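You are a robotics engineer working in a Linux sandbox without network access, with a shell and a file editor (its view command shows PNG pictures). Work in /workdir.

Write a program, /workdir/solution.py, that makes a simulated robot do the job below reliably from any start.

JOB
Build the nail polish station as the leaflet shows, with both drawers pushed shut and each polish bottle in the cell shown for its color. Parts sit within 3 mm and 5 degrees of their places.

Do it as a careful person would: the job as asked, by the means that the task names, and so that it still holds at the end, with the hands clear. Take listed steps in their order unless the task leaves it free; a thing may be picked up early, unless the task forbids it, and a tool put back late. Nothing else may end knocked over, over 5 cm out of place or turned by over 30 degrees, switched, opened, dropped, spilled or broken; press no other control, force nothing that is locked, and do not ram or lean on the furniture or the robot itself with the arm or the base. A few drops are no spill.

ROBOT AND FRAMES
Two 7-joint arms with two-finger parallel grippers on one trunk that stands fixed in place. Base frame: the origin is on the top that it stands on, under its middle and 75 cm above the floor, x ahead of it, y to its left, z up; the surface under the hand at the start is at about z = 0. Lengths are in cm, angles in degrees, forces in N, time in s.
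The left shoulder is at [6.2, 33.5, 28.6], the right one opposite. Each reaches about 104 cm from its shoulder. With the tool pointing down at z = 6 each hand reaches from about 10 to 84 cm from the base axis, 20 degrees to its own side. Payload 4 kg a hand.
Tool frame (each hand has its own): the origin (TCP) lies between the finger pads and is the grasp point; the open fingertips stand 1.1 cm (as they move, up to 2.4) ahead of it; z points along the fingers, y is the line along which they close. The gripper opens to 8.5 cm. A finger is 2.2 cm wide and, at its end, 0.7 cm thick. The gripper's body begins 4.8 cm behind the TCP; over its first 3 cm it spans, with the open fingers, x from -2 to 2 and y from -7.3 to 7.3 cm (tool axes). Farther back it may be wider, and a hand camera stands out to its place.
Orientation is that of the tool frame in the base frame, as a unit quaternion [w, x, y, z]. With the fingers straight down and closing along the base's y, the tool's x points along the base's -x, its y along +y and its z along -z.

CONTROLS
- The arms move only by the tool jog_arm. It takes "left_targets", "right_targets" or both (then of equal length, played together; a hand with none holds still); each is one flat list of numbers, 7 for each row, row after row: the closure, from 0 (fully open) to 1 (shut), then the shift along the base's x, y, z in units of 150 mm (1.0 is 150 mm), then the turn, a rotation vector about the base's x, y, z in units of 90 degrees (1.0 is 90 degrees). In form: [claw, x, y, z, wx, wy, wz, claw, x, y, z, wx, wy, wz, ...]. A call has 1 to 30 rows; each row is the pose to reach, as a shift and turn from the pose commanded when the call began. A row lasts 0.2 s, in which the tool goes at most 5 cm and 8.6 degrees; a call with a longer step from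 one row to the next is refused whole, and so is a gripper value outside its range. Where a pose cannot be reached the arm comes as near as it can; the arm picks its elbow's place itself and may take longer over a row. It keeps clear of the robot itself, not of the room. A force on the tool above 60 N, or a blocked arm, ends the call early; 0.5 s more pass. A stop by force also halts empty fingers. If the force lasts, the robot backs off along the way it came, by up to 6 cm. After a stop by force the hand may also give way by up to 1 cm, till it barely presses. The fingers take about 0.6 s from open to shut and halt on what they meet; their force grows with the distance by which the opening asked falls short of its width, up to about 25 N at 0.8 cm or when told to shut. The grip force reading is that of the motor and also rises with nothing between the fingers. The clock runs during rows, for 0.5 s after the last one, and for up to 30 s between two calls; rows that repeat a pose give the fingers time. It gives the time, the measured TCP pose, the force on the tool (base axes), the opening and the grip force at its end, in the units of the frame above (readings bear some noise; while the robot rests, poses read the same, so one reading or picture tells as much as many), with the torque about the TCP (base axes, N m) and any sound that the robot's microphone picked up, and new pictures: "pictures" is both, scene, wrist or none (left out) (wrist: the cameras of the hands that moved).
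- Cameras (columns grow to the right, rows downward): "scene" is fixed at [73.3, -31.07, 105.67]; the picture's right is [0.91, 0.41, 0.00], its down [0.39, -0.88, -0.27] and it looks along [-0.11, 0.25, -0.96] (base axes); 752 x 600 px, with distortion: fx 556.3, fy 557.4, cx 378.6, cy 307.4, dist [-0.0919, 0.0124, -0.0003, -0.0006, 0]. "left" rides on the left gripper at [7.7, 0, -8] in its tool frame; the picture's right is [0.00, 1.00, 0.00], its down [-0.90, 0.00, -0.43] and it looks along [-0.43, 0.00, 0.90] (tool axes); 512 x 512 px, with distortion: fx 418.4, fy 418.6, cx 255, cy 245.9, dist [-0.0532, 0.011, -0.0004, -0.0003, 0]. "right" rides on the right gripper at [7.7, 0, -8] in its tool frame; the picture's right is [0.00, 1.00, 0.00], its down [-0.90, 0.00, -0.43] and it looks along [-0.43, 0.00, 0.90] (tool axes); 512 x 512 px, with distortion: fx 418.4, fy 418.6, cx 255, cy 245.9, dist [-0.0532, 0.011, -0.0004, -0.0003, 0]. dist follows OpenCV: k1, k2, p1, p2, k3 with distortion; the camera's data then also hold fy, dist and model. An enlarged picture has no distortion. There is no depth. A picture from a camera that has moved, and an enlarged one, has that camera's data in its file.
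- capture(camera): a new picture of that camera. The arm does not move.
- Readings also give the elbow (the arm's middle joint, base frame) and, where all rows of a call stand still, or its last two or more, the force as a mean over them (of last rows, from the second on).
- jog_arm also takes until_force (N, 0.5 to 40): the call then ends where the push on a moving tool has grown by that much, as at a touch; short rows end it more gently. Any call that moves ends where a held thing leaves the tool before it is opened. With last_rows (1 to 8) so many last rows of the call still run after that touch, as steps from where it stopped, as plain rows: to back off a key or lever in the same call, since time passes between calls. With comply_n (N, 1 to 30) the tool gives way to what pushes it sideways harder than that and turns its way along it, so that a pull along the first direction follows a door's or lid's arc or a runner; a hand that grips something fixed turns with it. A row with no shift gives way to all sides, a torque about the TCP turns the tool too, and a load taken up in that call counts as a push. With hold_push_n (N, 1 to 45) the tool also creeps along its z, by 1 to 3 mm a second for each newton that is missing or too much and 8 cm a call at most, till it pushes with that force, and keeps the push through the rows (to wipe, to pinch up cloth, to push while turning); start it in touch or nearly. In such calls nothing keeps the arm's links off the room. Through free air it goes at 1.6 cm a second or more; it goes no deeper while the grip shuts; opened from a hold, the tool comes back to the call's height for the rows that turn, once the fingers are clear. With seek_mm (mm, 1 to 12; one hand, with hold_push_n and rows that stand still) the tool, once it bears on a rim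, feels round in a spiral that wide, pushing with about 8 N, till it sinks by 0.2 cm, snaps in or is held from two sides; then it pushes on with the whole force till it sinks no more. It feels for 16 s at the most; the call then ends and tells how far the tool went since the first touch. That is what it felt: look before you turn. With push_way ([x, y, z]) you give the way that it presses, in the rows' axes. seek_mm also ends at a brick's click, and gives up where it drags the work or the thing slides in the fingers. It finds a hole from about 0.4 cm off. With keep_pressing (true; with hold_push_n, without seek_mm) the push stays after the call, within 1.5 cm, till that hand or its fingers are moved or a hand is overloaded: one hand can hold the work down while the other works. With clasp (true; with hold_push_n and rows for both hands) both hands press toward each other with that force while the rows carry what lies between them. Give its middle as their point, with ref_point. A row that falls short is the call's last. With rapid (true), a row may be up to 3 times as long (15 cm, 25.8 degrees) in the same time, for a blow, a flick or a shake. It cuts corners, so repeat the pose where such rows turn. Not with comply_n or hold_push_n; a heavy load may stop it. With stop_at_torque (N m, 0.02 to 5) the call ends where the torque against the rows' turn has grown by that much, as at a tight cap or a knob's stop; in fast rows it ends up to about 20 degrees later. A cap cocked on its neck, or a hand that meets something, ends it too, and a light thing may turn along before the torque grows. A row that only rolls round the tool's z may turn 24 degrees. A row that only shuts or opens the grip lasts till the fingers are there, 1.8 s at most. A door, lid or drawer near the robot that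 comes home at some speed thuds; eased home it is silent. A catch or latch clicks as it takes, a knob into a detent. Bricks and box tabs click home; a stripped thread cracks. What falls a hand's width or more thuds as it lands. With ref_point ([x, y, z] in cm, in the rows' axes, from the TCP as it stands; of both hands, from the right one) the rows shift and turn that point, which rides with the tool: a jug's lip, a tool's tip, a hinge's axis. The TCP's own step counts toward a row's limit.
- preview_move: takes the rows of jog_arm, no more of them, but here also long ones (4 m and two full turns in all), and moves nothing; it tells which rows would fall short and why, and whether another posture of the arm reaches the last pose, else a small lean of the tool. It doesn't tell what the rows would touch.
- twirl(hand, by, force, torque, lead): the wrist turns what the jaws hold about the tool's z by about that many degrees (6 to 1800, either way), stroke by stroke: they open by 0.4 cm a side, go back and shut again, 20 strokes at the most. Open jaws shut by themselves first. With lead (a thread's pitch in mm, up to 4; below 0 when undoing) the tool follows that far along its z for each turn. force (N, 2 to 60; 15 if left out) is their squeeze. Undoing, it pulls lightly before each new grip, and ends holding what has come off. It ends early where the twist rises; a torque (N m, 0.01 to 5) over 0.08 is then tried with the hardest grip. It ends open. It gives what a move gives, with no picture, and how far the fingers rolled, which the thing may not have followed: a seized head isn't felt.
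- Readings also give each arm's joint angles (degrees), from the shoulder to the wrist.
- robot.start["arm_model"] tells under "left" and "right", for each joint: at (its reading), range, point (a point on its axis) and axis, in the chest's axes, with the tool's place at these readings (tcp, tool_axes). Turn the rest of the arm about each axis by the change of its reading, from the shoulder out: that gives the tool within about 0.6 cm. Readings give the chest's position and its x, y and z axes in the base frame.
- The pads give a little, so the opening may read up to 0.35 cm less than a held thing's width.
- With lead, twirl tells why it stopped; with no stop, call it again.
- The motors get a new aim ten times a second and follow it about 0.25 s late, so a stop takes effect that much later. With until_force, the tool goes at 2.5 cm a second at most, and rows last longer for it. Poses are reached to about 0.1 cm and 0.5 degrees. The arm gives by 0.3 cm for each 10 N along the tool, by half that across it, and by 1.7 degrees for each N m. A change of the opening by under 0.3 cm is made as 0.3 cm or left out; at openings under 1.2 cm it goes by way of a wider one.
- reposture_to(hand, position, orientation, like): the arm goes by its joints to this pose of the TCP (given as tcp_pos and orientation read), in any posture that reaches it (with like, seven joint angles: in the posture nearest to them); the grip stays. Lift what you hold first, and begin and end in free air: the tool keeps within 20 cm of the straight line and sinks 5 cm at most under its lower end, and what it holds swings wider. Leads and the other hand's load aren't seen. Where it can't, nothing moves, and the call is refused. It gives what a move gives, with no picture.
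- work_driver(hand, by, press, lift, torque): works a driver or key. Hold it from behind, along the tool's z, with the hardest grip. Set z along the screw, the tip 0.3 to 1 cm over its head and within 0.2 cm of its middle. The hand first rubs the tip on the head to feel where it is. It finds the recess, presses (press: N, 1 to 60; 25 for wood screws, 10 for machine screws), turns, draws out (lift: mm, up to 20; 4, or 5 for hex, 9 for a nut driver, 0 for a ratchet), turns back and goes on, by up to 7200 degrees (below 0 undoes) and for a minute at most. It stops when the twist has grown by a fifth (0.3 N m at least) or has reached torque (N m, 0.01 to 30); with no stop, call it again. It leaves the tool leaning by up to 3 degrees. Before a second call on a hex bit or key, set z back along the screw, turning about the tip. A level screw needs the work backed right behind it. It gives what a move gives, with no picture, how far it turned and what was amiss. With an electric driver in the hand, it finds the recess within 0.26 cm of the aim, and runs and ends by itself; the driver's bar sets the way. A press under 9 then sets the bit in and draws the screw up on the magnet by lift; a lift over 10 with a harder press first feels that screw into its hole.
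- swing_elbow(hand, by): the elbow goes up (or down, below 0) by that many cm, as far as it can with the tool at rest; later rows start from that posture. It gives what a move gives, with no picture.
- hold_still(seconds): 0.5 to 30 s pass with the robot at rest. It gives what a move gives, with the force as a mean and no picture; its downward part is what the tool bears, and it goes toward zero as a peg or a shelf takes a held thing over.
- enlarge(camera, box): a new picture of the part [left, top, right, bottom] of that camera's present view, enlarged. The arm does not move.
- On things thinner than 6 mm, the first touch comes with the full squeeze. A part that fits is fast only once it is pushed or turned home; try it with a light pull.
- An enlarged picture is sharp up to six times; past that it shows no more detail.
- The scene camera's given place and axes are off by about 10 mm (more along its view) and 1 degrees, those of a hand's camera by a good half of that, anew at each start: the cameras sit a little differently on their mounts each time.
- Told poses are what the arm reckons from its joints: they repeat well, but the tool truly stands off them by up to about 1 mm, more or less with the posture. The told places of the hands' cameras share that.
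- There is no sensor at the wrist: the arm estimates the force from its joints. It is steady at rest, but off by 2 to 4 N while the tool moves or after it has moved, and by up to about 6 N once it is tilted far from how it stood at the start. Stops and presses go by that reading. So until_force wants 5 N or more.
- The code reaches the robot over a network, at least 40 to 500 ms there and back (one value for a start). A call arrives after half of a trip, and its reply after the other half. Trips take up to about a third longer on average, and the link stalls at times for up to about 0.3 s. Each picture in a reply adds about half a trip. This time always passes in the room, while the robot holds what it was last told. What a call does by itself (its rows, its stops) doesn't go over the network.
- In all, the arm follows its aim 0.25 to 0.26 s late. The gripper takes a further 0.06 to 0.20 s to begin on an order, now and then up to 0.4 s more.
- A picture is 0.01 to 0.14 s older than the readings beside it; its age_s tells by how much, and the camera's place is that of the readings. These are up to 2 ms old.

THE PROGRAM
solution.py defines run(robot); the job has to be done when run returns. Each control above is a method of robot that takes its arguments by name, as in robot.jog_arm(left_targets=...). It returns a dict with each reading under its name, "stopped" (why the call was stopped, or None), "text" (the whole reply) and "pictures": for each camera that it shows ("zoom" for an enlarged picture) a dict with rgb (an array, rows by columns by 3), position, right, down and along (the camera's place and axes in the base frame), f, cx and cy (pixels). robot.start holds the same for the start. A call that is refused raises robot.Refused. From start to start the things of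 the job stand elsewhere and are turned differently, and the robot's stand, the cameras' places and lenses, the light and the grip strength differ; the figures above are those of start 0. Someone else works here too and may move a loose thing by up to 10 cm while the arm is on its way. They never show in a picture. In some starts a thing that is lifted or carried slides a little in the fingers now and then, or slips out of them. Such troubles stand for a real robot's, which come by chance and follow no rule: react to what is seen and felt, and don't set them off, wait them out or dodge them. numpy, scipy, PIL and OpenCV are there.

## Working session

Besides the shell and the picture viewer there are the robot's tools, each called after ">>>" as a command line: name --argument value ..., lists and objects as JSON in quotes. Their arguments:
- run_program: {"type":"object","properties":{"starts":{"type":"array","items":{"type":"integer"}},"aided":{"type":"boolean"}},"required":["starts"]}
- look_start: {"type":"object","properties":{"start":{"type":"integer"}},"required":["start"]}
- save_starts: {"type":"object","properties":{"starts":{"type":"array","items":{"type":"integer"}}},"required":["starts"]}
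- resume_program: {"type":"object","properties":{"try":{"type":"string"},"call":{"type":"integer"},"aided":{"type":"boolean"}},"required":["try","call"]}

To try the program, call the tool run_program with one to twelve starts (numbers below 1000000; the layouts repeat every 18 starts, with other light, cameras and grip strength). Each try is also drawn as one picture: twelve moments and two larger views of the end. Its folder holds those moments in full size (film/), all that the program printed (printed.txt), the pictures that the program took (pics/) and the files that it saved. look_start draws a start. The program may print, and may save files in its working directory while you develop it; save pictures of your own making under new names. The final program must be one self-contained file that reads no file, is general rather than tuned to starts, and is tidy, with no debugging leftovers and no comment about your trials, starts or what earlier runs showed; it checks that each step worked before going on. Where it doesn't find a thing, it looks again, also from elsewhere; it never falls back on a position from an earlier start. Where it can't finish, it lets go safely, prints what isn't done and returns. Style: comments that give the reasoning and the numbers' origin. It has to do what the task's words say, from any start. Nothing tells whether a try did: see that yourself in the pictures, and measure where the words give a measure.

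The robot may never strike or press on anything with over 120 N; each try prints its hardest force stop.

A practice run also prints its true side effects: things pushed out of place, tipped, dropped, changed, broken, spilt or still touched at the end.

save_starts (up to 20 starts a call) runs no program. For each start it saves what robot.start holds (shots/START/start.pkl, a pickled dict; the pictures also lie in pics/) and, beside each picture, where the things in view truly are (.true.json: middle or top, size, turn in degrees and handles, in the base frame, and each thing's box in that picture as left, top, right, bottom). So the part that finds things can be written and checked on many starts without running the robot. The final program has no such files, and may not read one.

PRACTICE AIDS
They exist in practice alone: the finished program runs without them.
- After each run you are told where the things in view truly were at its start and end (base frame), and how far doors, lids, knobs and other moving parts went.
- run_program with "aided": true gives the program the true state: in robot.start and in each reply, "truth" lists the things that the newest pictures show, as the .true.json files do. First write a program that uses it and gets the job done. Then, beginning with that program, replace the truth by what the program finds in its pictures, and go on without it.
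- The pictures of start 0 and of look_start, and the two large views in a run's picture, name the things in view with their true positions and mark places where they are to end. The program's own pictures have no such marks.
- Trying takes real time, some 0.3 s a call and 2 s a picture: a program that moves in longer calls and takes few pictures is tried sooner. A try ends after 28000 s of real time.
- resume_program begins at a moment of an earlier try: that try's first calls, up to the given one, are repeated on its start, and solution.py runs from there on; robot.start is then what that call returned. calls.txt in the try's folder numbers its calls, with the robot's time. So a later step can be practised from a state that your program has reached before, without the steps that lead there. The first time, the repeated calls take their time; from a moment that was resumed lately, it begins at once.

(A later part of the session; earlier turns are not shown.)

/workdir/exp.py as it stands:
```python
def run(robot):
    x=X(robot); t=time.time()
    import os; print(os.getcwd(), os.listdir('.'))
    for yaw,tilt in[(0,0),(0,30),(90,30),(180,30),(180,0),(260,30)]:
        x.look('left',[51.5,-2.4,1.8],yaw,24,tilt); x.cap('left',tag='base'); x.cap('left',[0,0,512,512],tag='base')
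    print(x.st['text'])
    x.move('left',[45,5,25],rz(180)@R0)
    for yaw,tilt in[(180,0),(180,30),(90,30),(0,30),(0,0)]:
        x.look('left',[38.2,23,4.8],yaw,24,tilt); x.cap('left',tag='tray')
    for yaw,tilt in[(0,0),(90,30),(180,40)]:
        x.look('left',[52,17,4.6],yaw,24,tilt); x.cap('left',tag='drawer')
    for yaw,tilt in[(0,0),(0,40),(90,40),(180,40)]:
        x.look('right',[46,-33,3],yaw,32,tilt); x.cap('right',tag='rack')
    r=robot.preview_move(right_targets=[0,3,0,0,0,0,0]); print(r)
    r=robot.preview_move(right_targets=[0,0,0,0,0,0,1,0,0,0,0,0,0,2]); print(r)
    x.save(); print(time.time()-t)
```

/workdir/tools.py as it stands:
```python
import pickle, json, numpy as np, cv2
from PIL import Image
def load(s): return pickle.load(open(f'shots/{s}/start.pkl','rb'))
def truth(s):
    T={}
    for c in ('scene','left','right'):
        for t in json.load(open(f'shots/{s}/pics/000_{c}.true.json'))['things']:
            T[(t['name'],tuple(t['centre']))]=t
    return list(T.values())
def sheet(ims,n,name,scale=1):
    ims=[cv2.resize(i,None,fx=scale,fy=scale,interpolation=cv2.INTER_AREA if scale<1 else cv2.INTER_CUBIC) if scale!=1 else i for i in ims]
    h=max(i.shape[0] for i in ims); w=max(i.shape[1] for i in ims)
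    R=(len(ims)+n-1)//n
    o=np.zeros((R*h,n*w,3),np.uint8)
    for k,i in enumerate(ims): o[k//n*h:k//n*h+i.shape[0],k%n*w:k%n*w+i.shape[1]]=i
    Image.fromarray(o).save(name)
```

>>> run_program --starts '[0]'

```text
start 0: the program ran to its end; ended at 52 s after 45 calls; force stops 0; side effects: none; picture: runs/004_start0/film.png
truly, at the start (base frame, cm): station base middle [51.5, -2.4, 0.9], turned -82.0 degrees; short panel middle [51.8, -43.0, 3.1], turned 90.0 degrees; short panel middle [51.8, -35.0, 3.1], turned 90.0 degrees; short panel middle [51.8, -27.0, 3.1], turned 90.0 degrees; long panel middle [43.5, -33.0, 3.1], turned 90.0 degrees; bamboo tray middle [38.2, 23.0, 2.8], turned 90.0 degrees; small drawer middle [51.7, 17.0, 2.7], turned 90.0 degrees; small drawer middle [53.0, 36.7, 2.6], turned 6.0 degrees; long divider middle [39.5, -33.0, 1.9], turned 90.0 degrees; short divider middle [51.8, -39.0, 1.9], turned 90.0 degrees; short divider middle [51.8, -31.0, 1.9], turned 90.0 degrees; short divider middle [51.8, -23.0, 1.9], turned 90.0 degrees; polish bottle middle [61.1, -27.3, 4.8], turned -125.0 degrees; polish bottle middle [61.5, 32.0, 4.4], turned 90.0 degrees; polish bottle middle [61.5, 20.0, 4.4], turned 90.0 degrees; polish bottle middle [52.8, -49.7, 3.6], turned -80.0 degrees
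truly, at the end (base frame, cm): station base middle [51.5, -2.4, 0.9], turned -82.0 degrees; short panel middle [51.8, -43.0, 3.1], turned 90.0 degrees; short panel middle [51.8, -35.0, 3.1], turned 90.0 degrees; short panel middle [51.8, -27.0, 3.1], turned 90.0 degrees; long panel middle [43.5, -33.0, 3.1], turned 90.0 degrees; bamboo tray middle [38.2, 23.0, 2.8], turned 90.0 degrees; small drawer middle [51.7, 17.0, 2.7], turned 90.0 degrees; small drawer middle [53.0, 36.7, 2.6], turned 6.0 degrees; long divider middle [39.5, -33.0, 1.9], turned 90.0 degrees; short divider middle [51.8, -39.0, 1.9], turned 90.0 degrees; short divider middle [51.8, -31.0, 1.9], turned 90.0 degrees; short divider middle [51.8, -23.0, 1.9], turned 90.0 degrees; polish bottle middle [61.1, -27.3, 4.8], turned -125.0 degrees; polish bottle middle [61.5, 32.0, 4.4], turned 90.0 degrees; polish bottle middle [61.5, 20.0, 4.4], turned 90.0 degrees; polish bottle middle [52.8, -49.7, 3.6], turned -80.0 degrees
/workdir/runs/004_start0 ['.link', 'solution.py', 'printed.txt', 'pics']
left look [51.5, -2.4, 1.8] 0 err [ 0.04  0.08 -0.03] [27.9, 74.0, -19.1, 11.8, 3.7, 116.1, 144.3]
left look [51.5, -2.4, 1.8] 0 err [-0.09 -0.04 -0.05] [31.7, 39.4, -17.6, 81.6, 16.9, 58.5, 126.1]
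left look [51.5, -2.4, 1.8] 90 err [ 0.02 -0.01  0.08] [43.6, 49.0, 3.2, 59.8, 0.7, 74.2, 48.6]
left look [51.5, -2.4, 1.8] 180 err [ 0.05 -0.01 -0.01] [43.1, 51.3, 21.0, 57.0, -18.8, 78.4, -24.3]
left look [51.5, -2.4, 1.8] 180 err [-0.03 -0.02  0.01] [81.0, 38.2, 46.8, 101.3, -16.3, 32.3, -33.5]
left look [51.5, -2.4, 1.8] 260 err [-0.01  0.03  0.  ] [59.0, 48.3, 52.6, 78.3, -43.1, 72.7, -82.8]
0.96 times; it has an f, cx and cy of its own
left look [38.2, 23, 4.8] 180 err [0.03 0.03 0.09] [84.2, -4.9, 49.5, 144.5, 47.8, 24.0, -75.7]
left look [38.2, 23, 4.8] 180 err [ 0.02  0.02 -0.01] [46.8, 24.0, 44.0, 108.0, -19.1, 60.5, 5.5]
left look [38.2, 23, 4.8] 90 err [-0.01 -0.06 -0.02] [44.0, 16.5, 22.4, 113.8, -2.8, 52.6, 69.4]
left look [38.2, 23, 4.8] 0 err [-0.01  0.05  0.02] [26.4, 6.5, 6.3, 126.3, 1.1, 43.0, 158.9]
left look [38.2, 23, 4.8] 0 err [ 0.05 -0.03 -0.03] [13.6, 34.2, 3.5, 88.9, -6.3, 82.4, 172.1]
left look [52, 17, 4.6] 0 err [-0.01 -0.01 -0.01] [12.5, 54.9, -4.8, 48.0, -2.9, 102.1, 163.9]
left look [52, 17, 4.6] 90 err [0.05 0.07 0.03] [38.2, 34.0, 20.4, 85.5, -7.7, 63.7, 72.3]
left look [52, 17, 4.6] 180 err [-0.12 -0.06 -0.03] [30.2, 52.0, 37.5, 58.7, -29.2, 92.1, 2.0]
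right look [46, -33, 3] 0 err [ 0.03 -0.06 -0.04] [24.1, 45.5, 50.9, 68.2, -23.8, 104.4, -156.8]
right look [46, -33, 3] 0 err [-0.01 -0.01  0.04] [97.1, 22.0, 122.7, 133.8, -33.3, 49.6, -134.5]
right look [46, -33, 3] 90 err [-0.1   0.14  0.01] [110.9, -39.6, 110.8, 97.2, 24.0, 69.7, -93.9]
right look [46, -33, 3] 180 err [ 0.11 -0.01  0.01] [150.6, -59.5, 105.3, 63.9, 48.5, 103.5, -32.0]
{'stopped': None, 'text': 'right hand would fall short: row 1 (row 1: joint 1, 6 at its end (1 is at the shoulder); short by 34.0 cm and 0.0 degrees; no clear posture reaches the last pose from here)', 'right hand would fall short': 'row 1 (row 1: joint 1, 6 at its end (1 is at the shoulder); short by 34.0 cm and 0.0 degrees; no clear posture reaches the last pose from here)', 'pictures': {}}
{'stopped': None, 'text': 'every row is in reach', 'every row is in reach': '', 'pictures': {}}
46.4588737487793
```

```bash
cd /workdir; python3 -c "
from tools import *
L=pickle.load(open('runs/004_start0/log.pkl','rb'))
print(len(L))
sheet([l['pic']['rgb'] for l in L[0:12:2]+L[12:14]],4,'v/a.png',0.9)
sheet([l['pic']['rgb'] for l in L[14:]],4,'v/b.png',0.9)
from scipy.spatial.transform import Rotation as Rot
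for l in L:
    h=l['cam'];st=l['st'];p=l['pic']
    q=st[h+'_orientation'];R=Rot.from_quat([*q[1:],q[0]]).as_matrix()
    C=np.stack([p['right'],p['down'],p['along']],1)
    print(h,p['rgb'].shape,p['f'],np.round(R.T@(p['position']-st[h+'_tcp_pos']),2),np.round(Rot.from_matrix(R.T@C).as_euler('xyz',degrees=True),2),p['age_s'])
"
```

```text
24
left (512, 512, 3) 418.4 [ 7.7  -0.13 -8.  ] [-25.65   0.17  90.04] 0.086
left (512, 512, 3) 402.7 [ 7.72 -0.11 -8.05] [-25.71   0.14  90.03] 0.086
left (512, 512, 3) 418.4 [ 7.67 -0.16 -8.07] [-2.548e+01  3.000e-02  9.004e+01] 0.102
left (512, 512, 3) 402.7 [ 7.66 -0.16 -8.05] [-2.540e+01  5.000e-02  9.004e+01] 0.083
left (512, 512, 3) 418.4 [ 7.81  0.   -8.07] [-25.48  -0.16  90.14] 0.089
left (512, 512, 3) 402.7 [ 7.8   0.01 -8.08] [-25.47  -0.17  90.2 ] 0.103
left (512, 512, 3) 418.4 [ 7.69  0.15 -8.07] [-2.540e+01 -7.000e-02  9.002e+01] 0.086
left (512, 512, 3) 402.7 [ 7.68  0.16 -8.08] [-2.539e+01 -7.000e-02  9.005e+01] 0.11
left (512, 512, 3) 418.4 [ 7.75  0.15 -8.08] [-2.541e+01 -7.000e-02  9.003e+01] 0.105
left (512, 512, 3) 402.7 [ 7.74  0.17 -8.09] [-25.44  -0.11  90.03] 0.086
left (512, 512, 3) 418.4 [ 7.57  0.06 -8.08] [-2.54e+01  8.00e-02  9.00e+01] 0.095
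left (512, 512, 3) 402.7 [ 7.57  0.06 -8.08] [-2.538e+01  9.000e-02  9.006e+01] 0.109
left (512, 512, 3) 418.4 [ 7.72  0.12 -8.08] [-25.4   -0.1   89.93] 0.084
left (512, 512, 3) 418.4 [ 7.7   0.09 -8.1 ] [-2.528e+01 -2.000e-02  9.001e+01] 0.095
left (512, 512, 3) 418.4 [ 7.82 -0.05 -8.07] [-25.54  -0.1   90.02] 0.082
left (512, 512, 3) 418.4 [ 7.69 -0.14 -8.08] [-2.558e+01  8.000e-02  9.000e+01] 0.091
left (512, 512, 3) 418.4 [ 7.7  -0.16 -8.06] [-25.55   0.13  89.97] 0.106
left (512, 512, 3) 418.4 [ 7.75 -0.14 -8.03] [-2.560e+01 -4.000e-02  9.012e+01] 0.094
left (512, 512, 3) 418.4 [ 7.82 -0.01 -8.11] [-25.57  -0.13  90.1 ] 0.09
left (512, 512, 3) 418.4 [ 7.69  0.21 -8.07] [-25.37  -0.2   90.17] 0.089
right (512, 512, 3) 418.4 [ 7.57 -0.05 -8.  ] [-25.38   0.1   89.97] 0.114
right (512, 512, 3) 418.4 [ 7.63 -0.06 -7.93] [-2.552e+01 -3.000e-02  9.011e+01] 0.094
right (512, 512, 3) 418.4 [ 7.72 -0.04 -7.96] [-2.544e+01 -4.000e-02  9.008e+01] 0.113
right (512, 512, 3) 418.4 [ 7.77 -0.01 -7.98] [-2.537e+01 -6.000e-02  8.991e+01] 0.086
```

View /workdir/v/a.png

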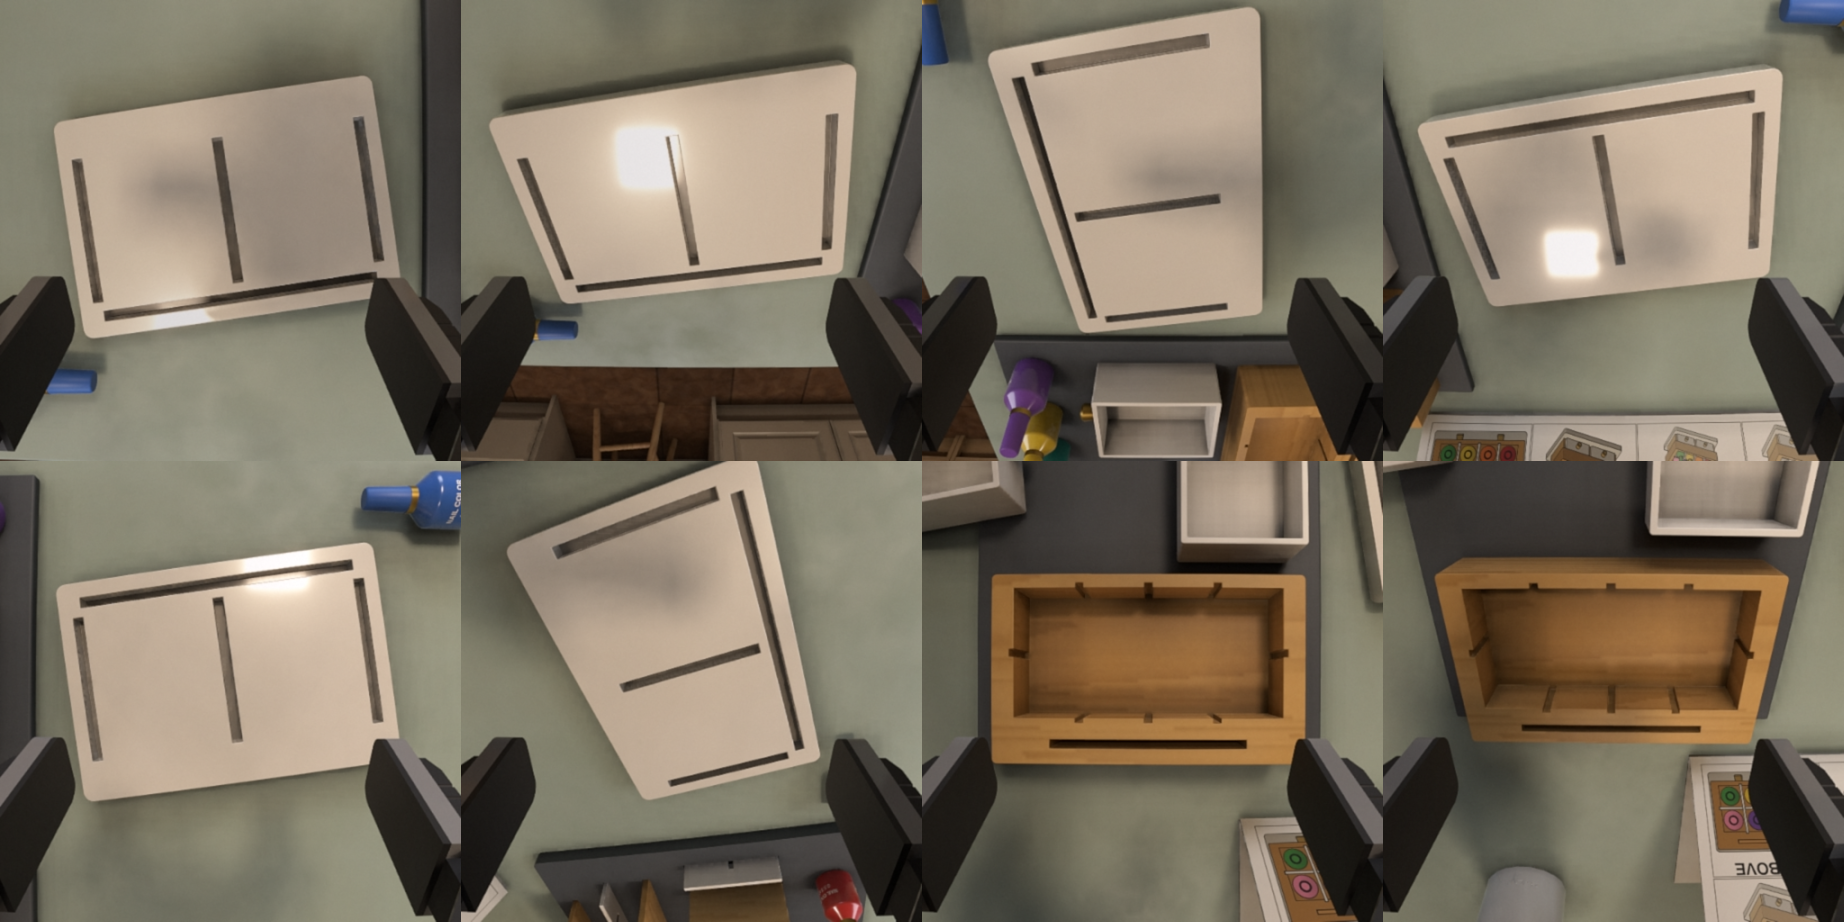

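View /workdir/v/b.png

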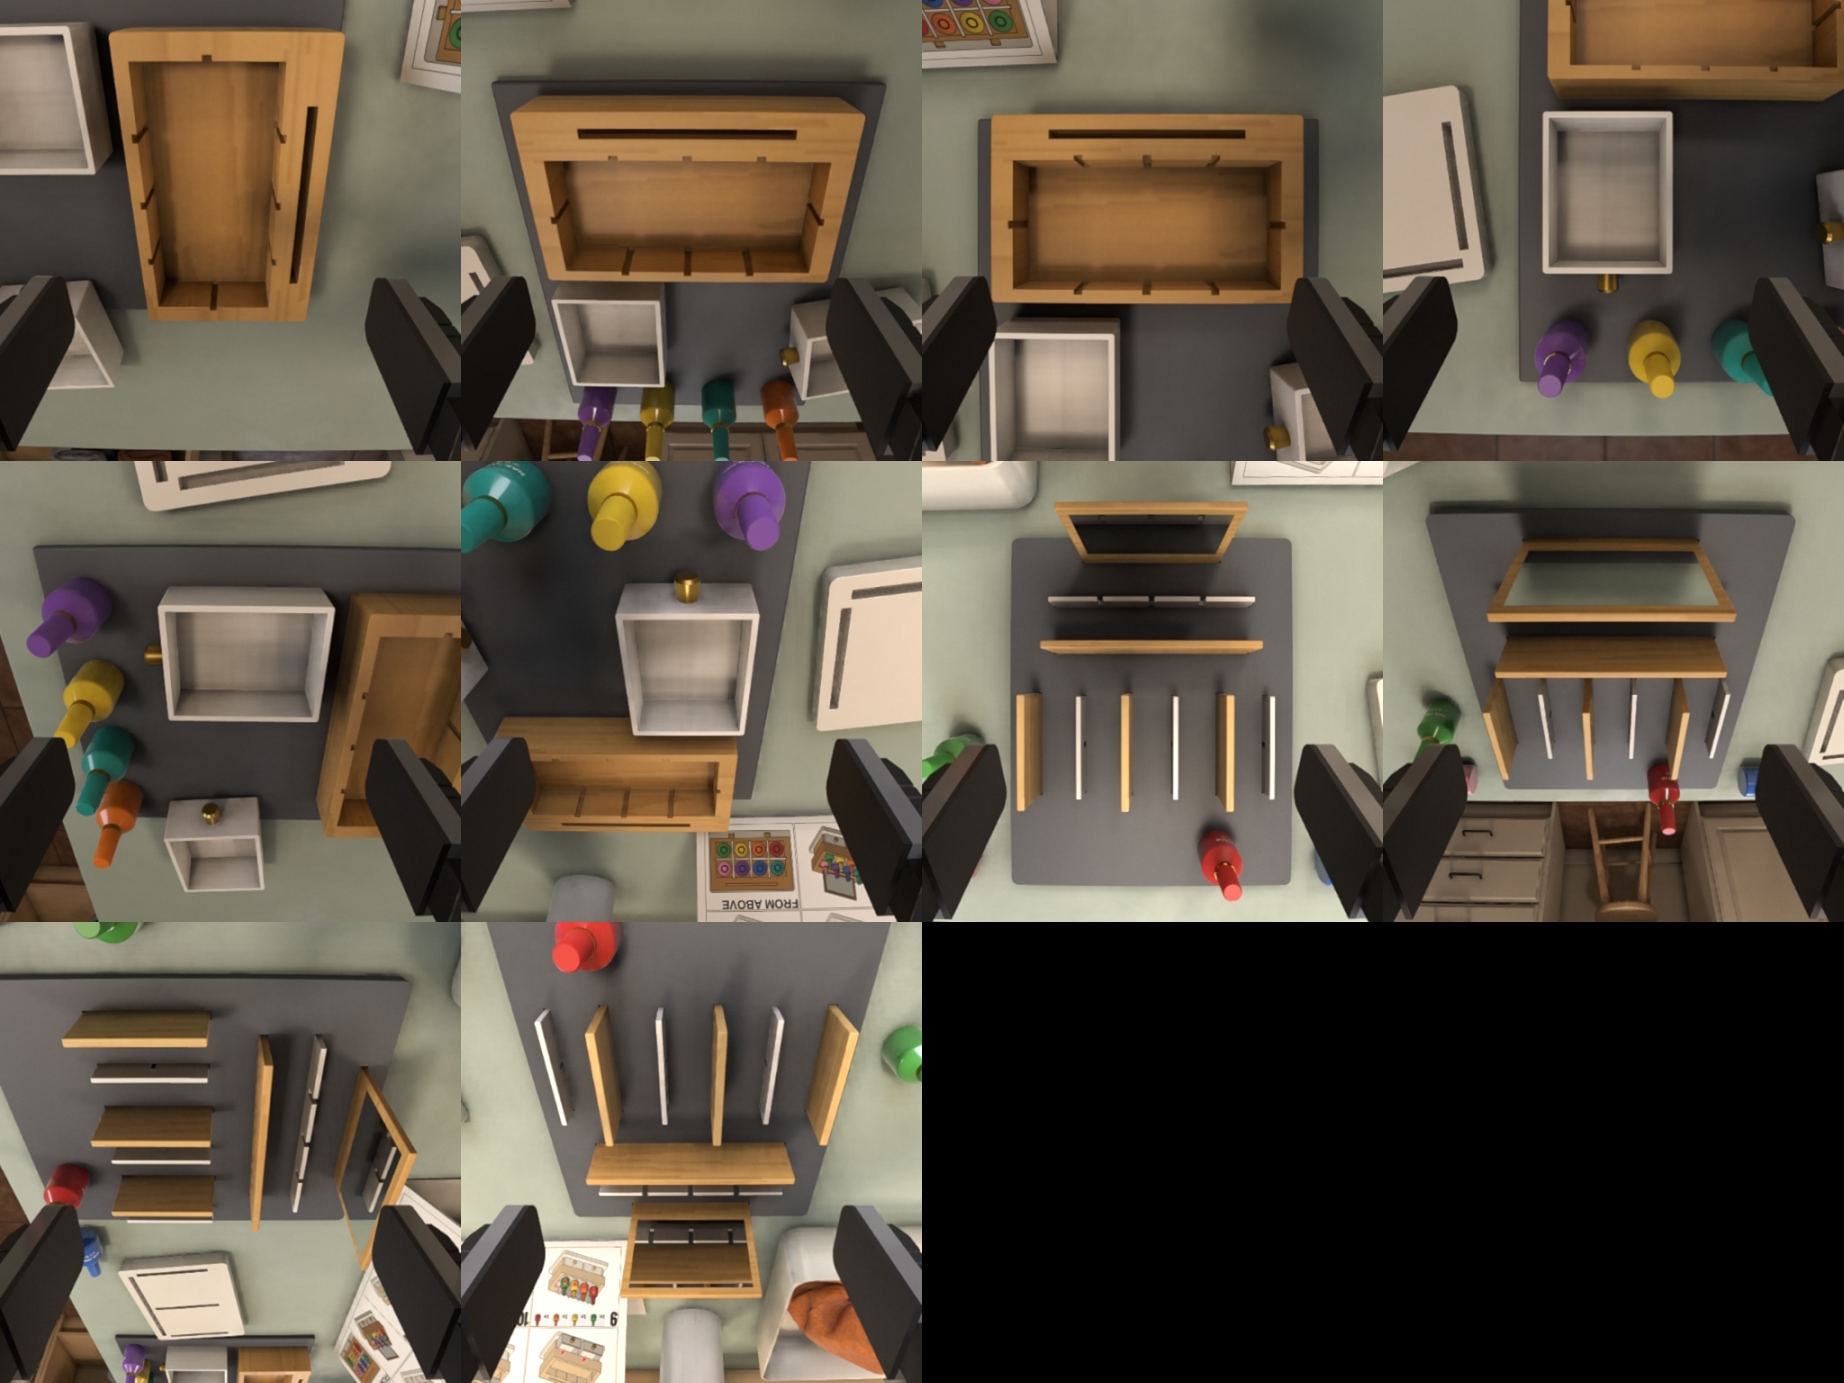

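```bash
cd /workdir
python3 -c "
from tools import *
L=pickle.load(open('runs/004_start0/log.pkl','rb'))
def proj(p,X):
    C=np.stack([p['right'],p['down'],p['along']],1); c=(X-p['position'])@C
    u=c[...,:2]/c[...,2:]; r2=(u**2).sum(-1,keepdims=True)
    if 'dist' in p: u=u*(1+p['dist'][0]*r2+p['dist'][1]*r2**2)
    return u*p['f']+[p['cx'],p['cy']]
def ortho(p,c,yaw,z,w,h,s=40):
    gx,gy=np.meshgrid(np.arange(-w*s,w*s)/s,-np.arange(-h*s,h*s)/s)
    a=np.radians(yaw); X=np.stack([c[0]+gx*np.cos(a)-gy*np.sin(a),c[1]+gx*np.sin(a)+gy*np.cos(a),0*gx+z],-1)
    uv=proj(p,X).astype(np.float32); im=cv2.remap(p['rgb'],uv[...,0],uv[...,1],cv2.INTER_CUBIC)
    for i in range(-w,w): cv2.line(im,((i+w)*s,0),((i+w)*s,im.shape[0] if i%5==0 else 15),(255,0,0),1)
    for i in range(-h,h): cv2.line(im,(0,(i+h)*s),(im.shape[1] if i%5==0 else 15,(i+h)*s),(255,0,0),1)
    return im
sheet([ortho(L[0]['pic'],[51.5,-2.4],-82,1.8,11,8),ortho(L[12]['pic'],[38.2,23],90,4.8,11,8)],2,'v/a.png')
"
```

```text
(no output)
```

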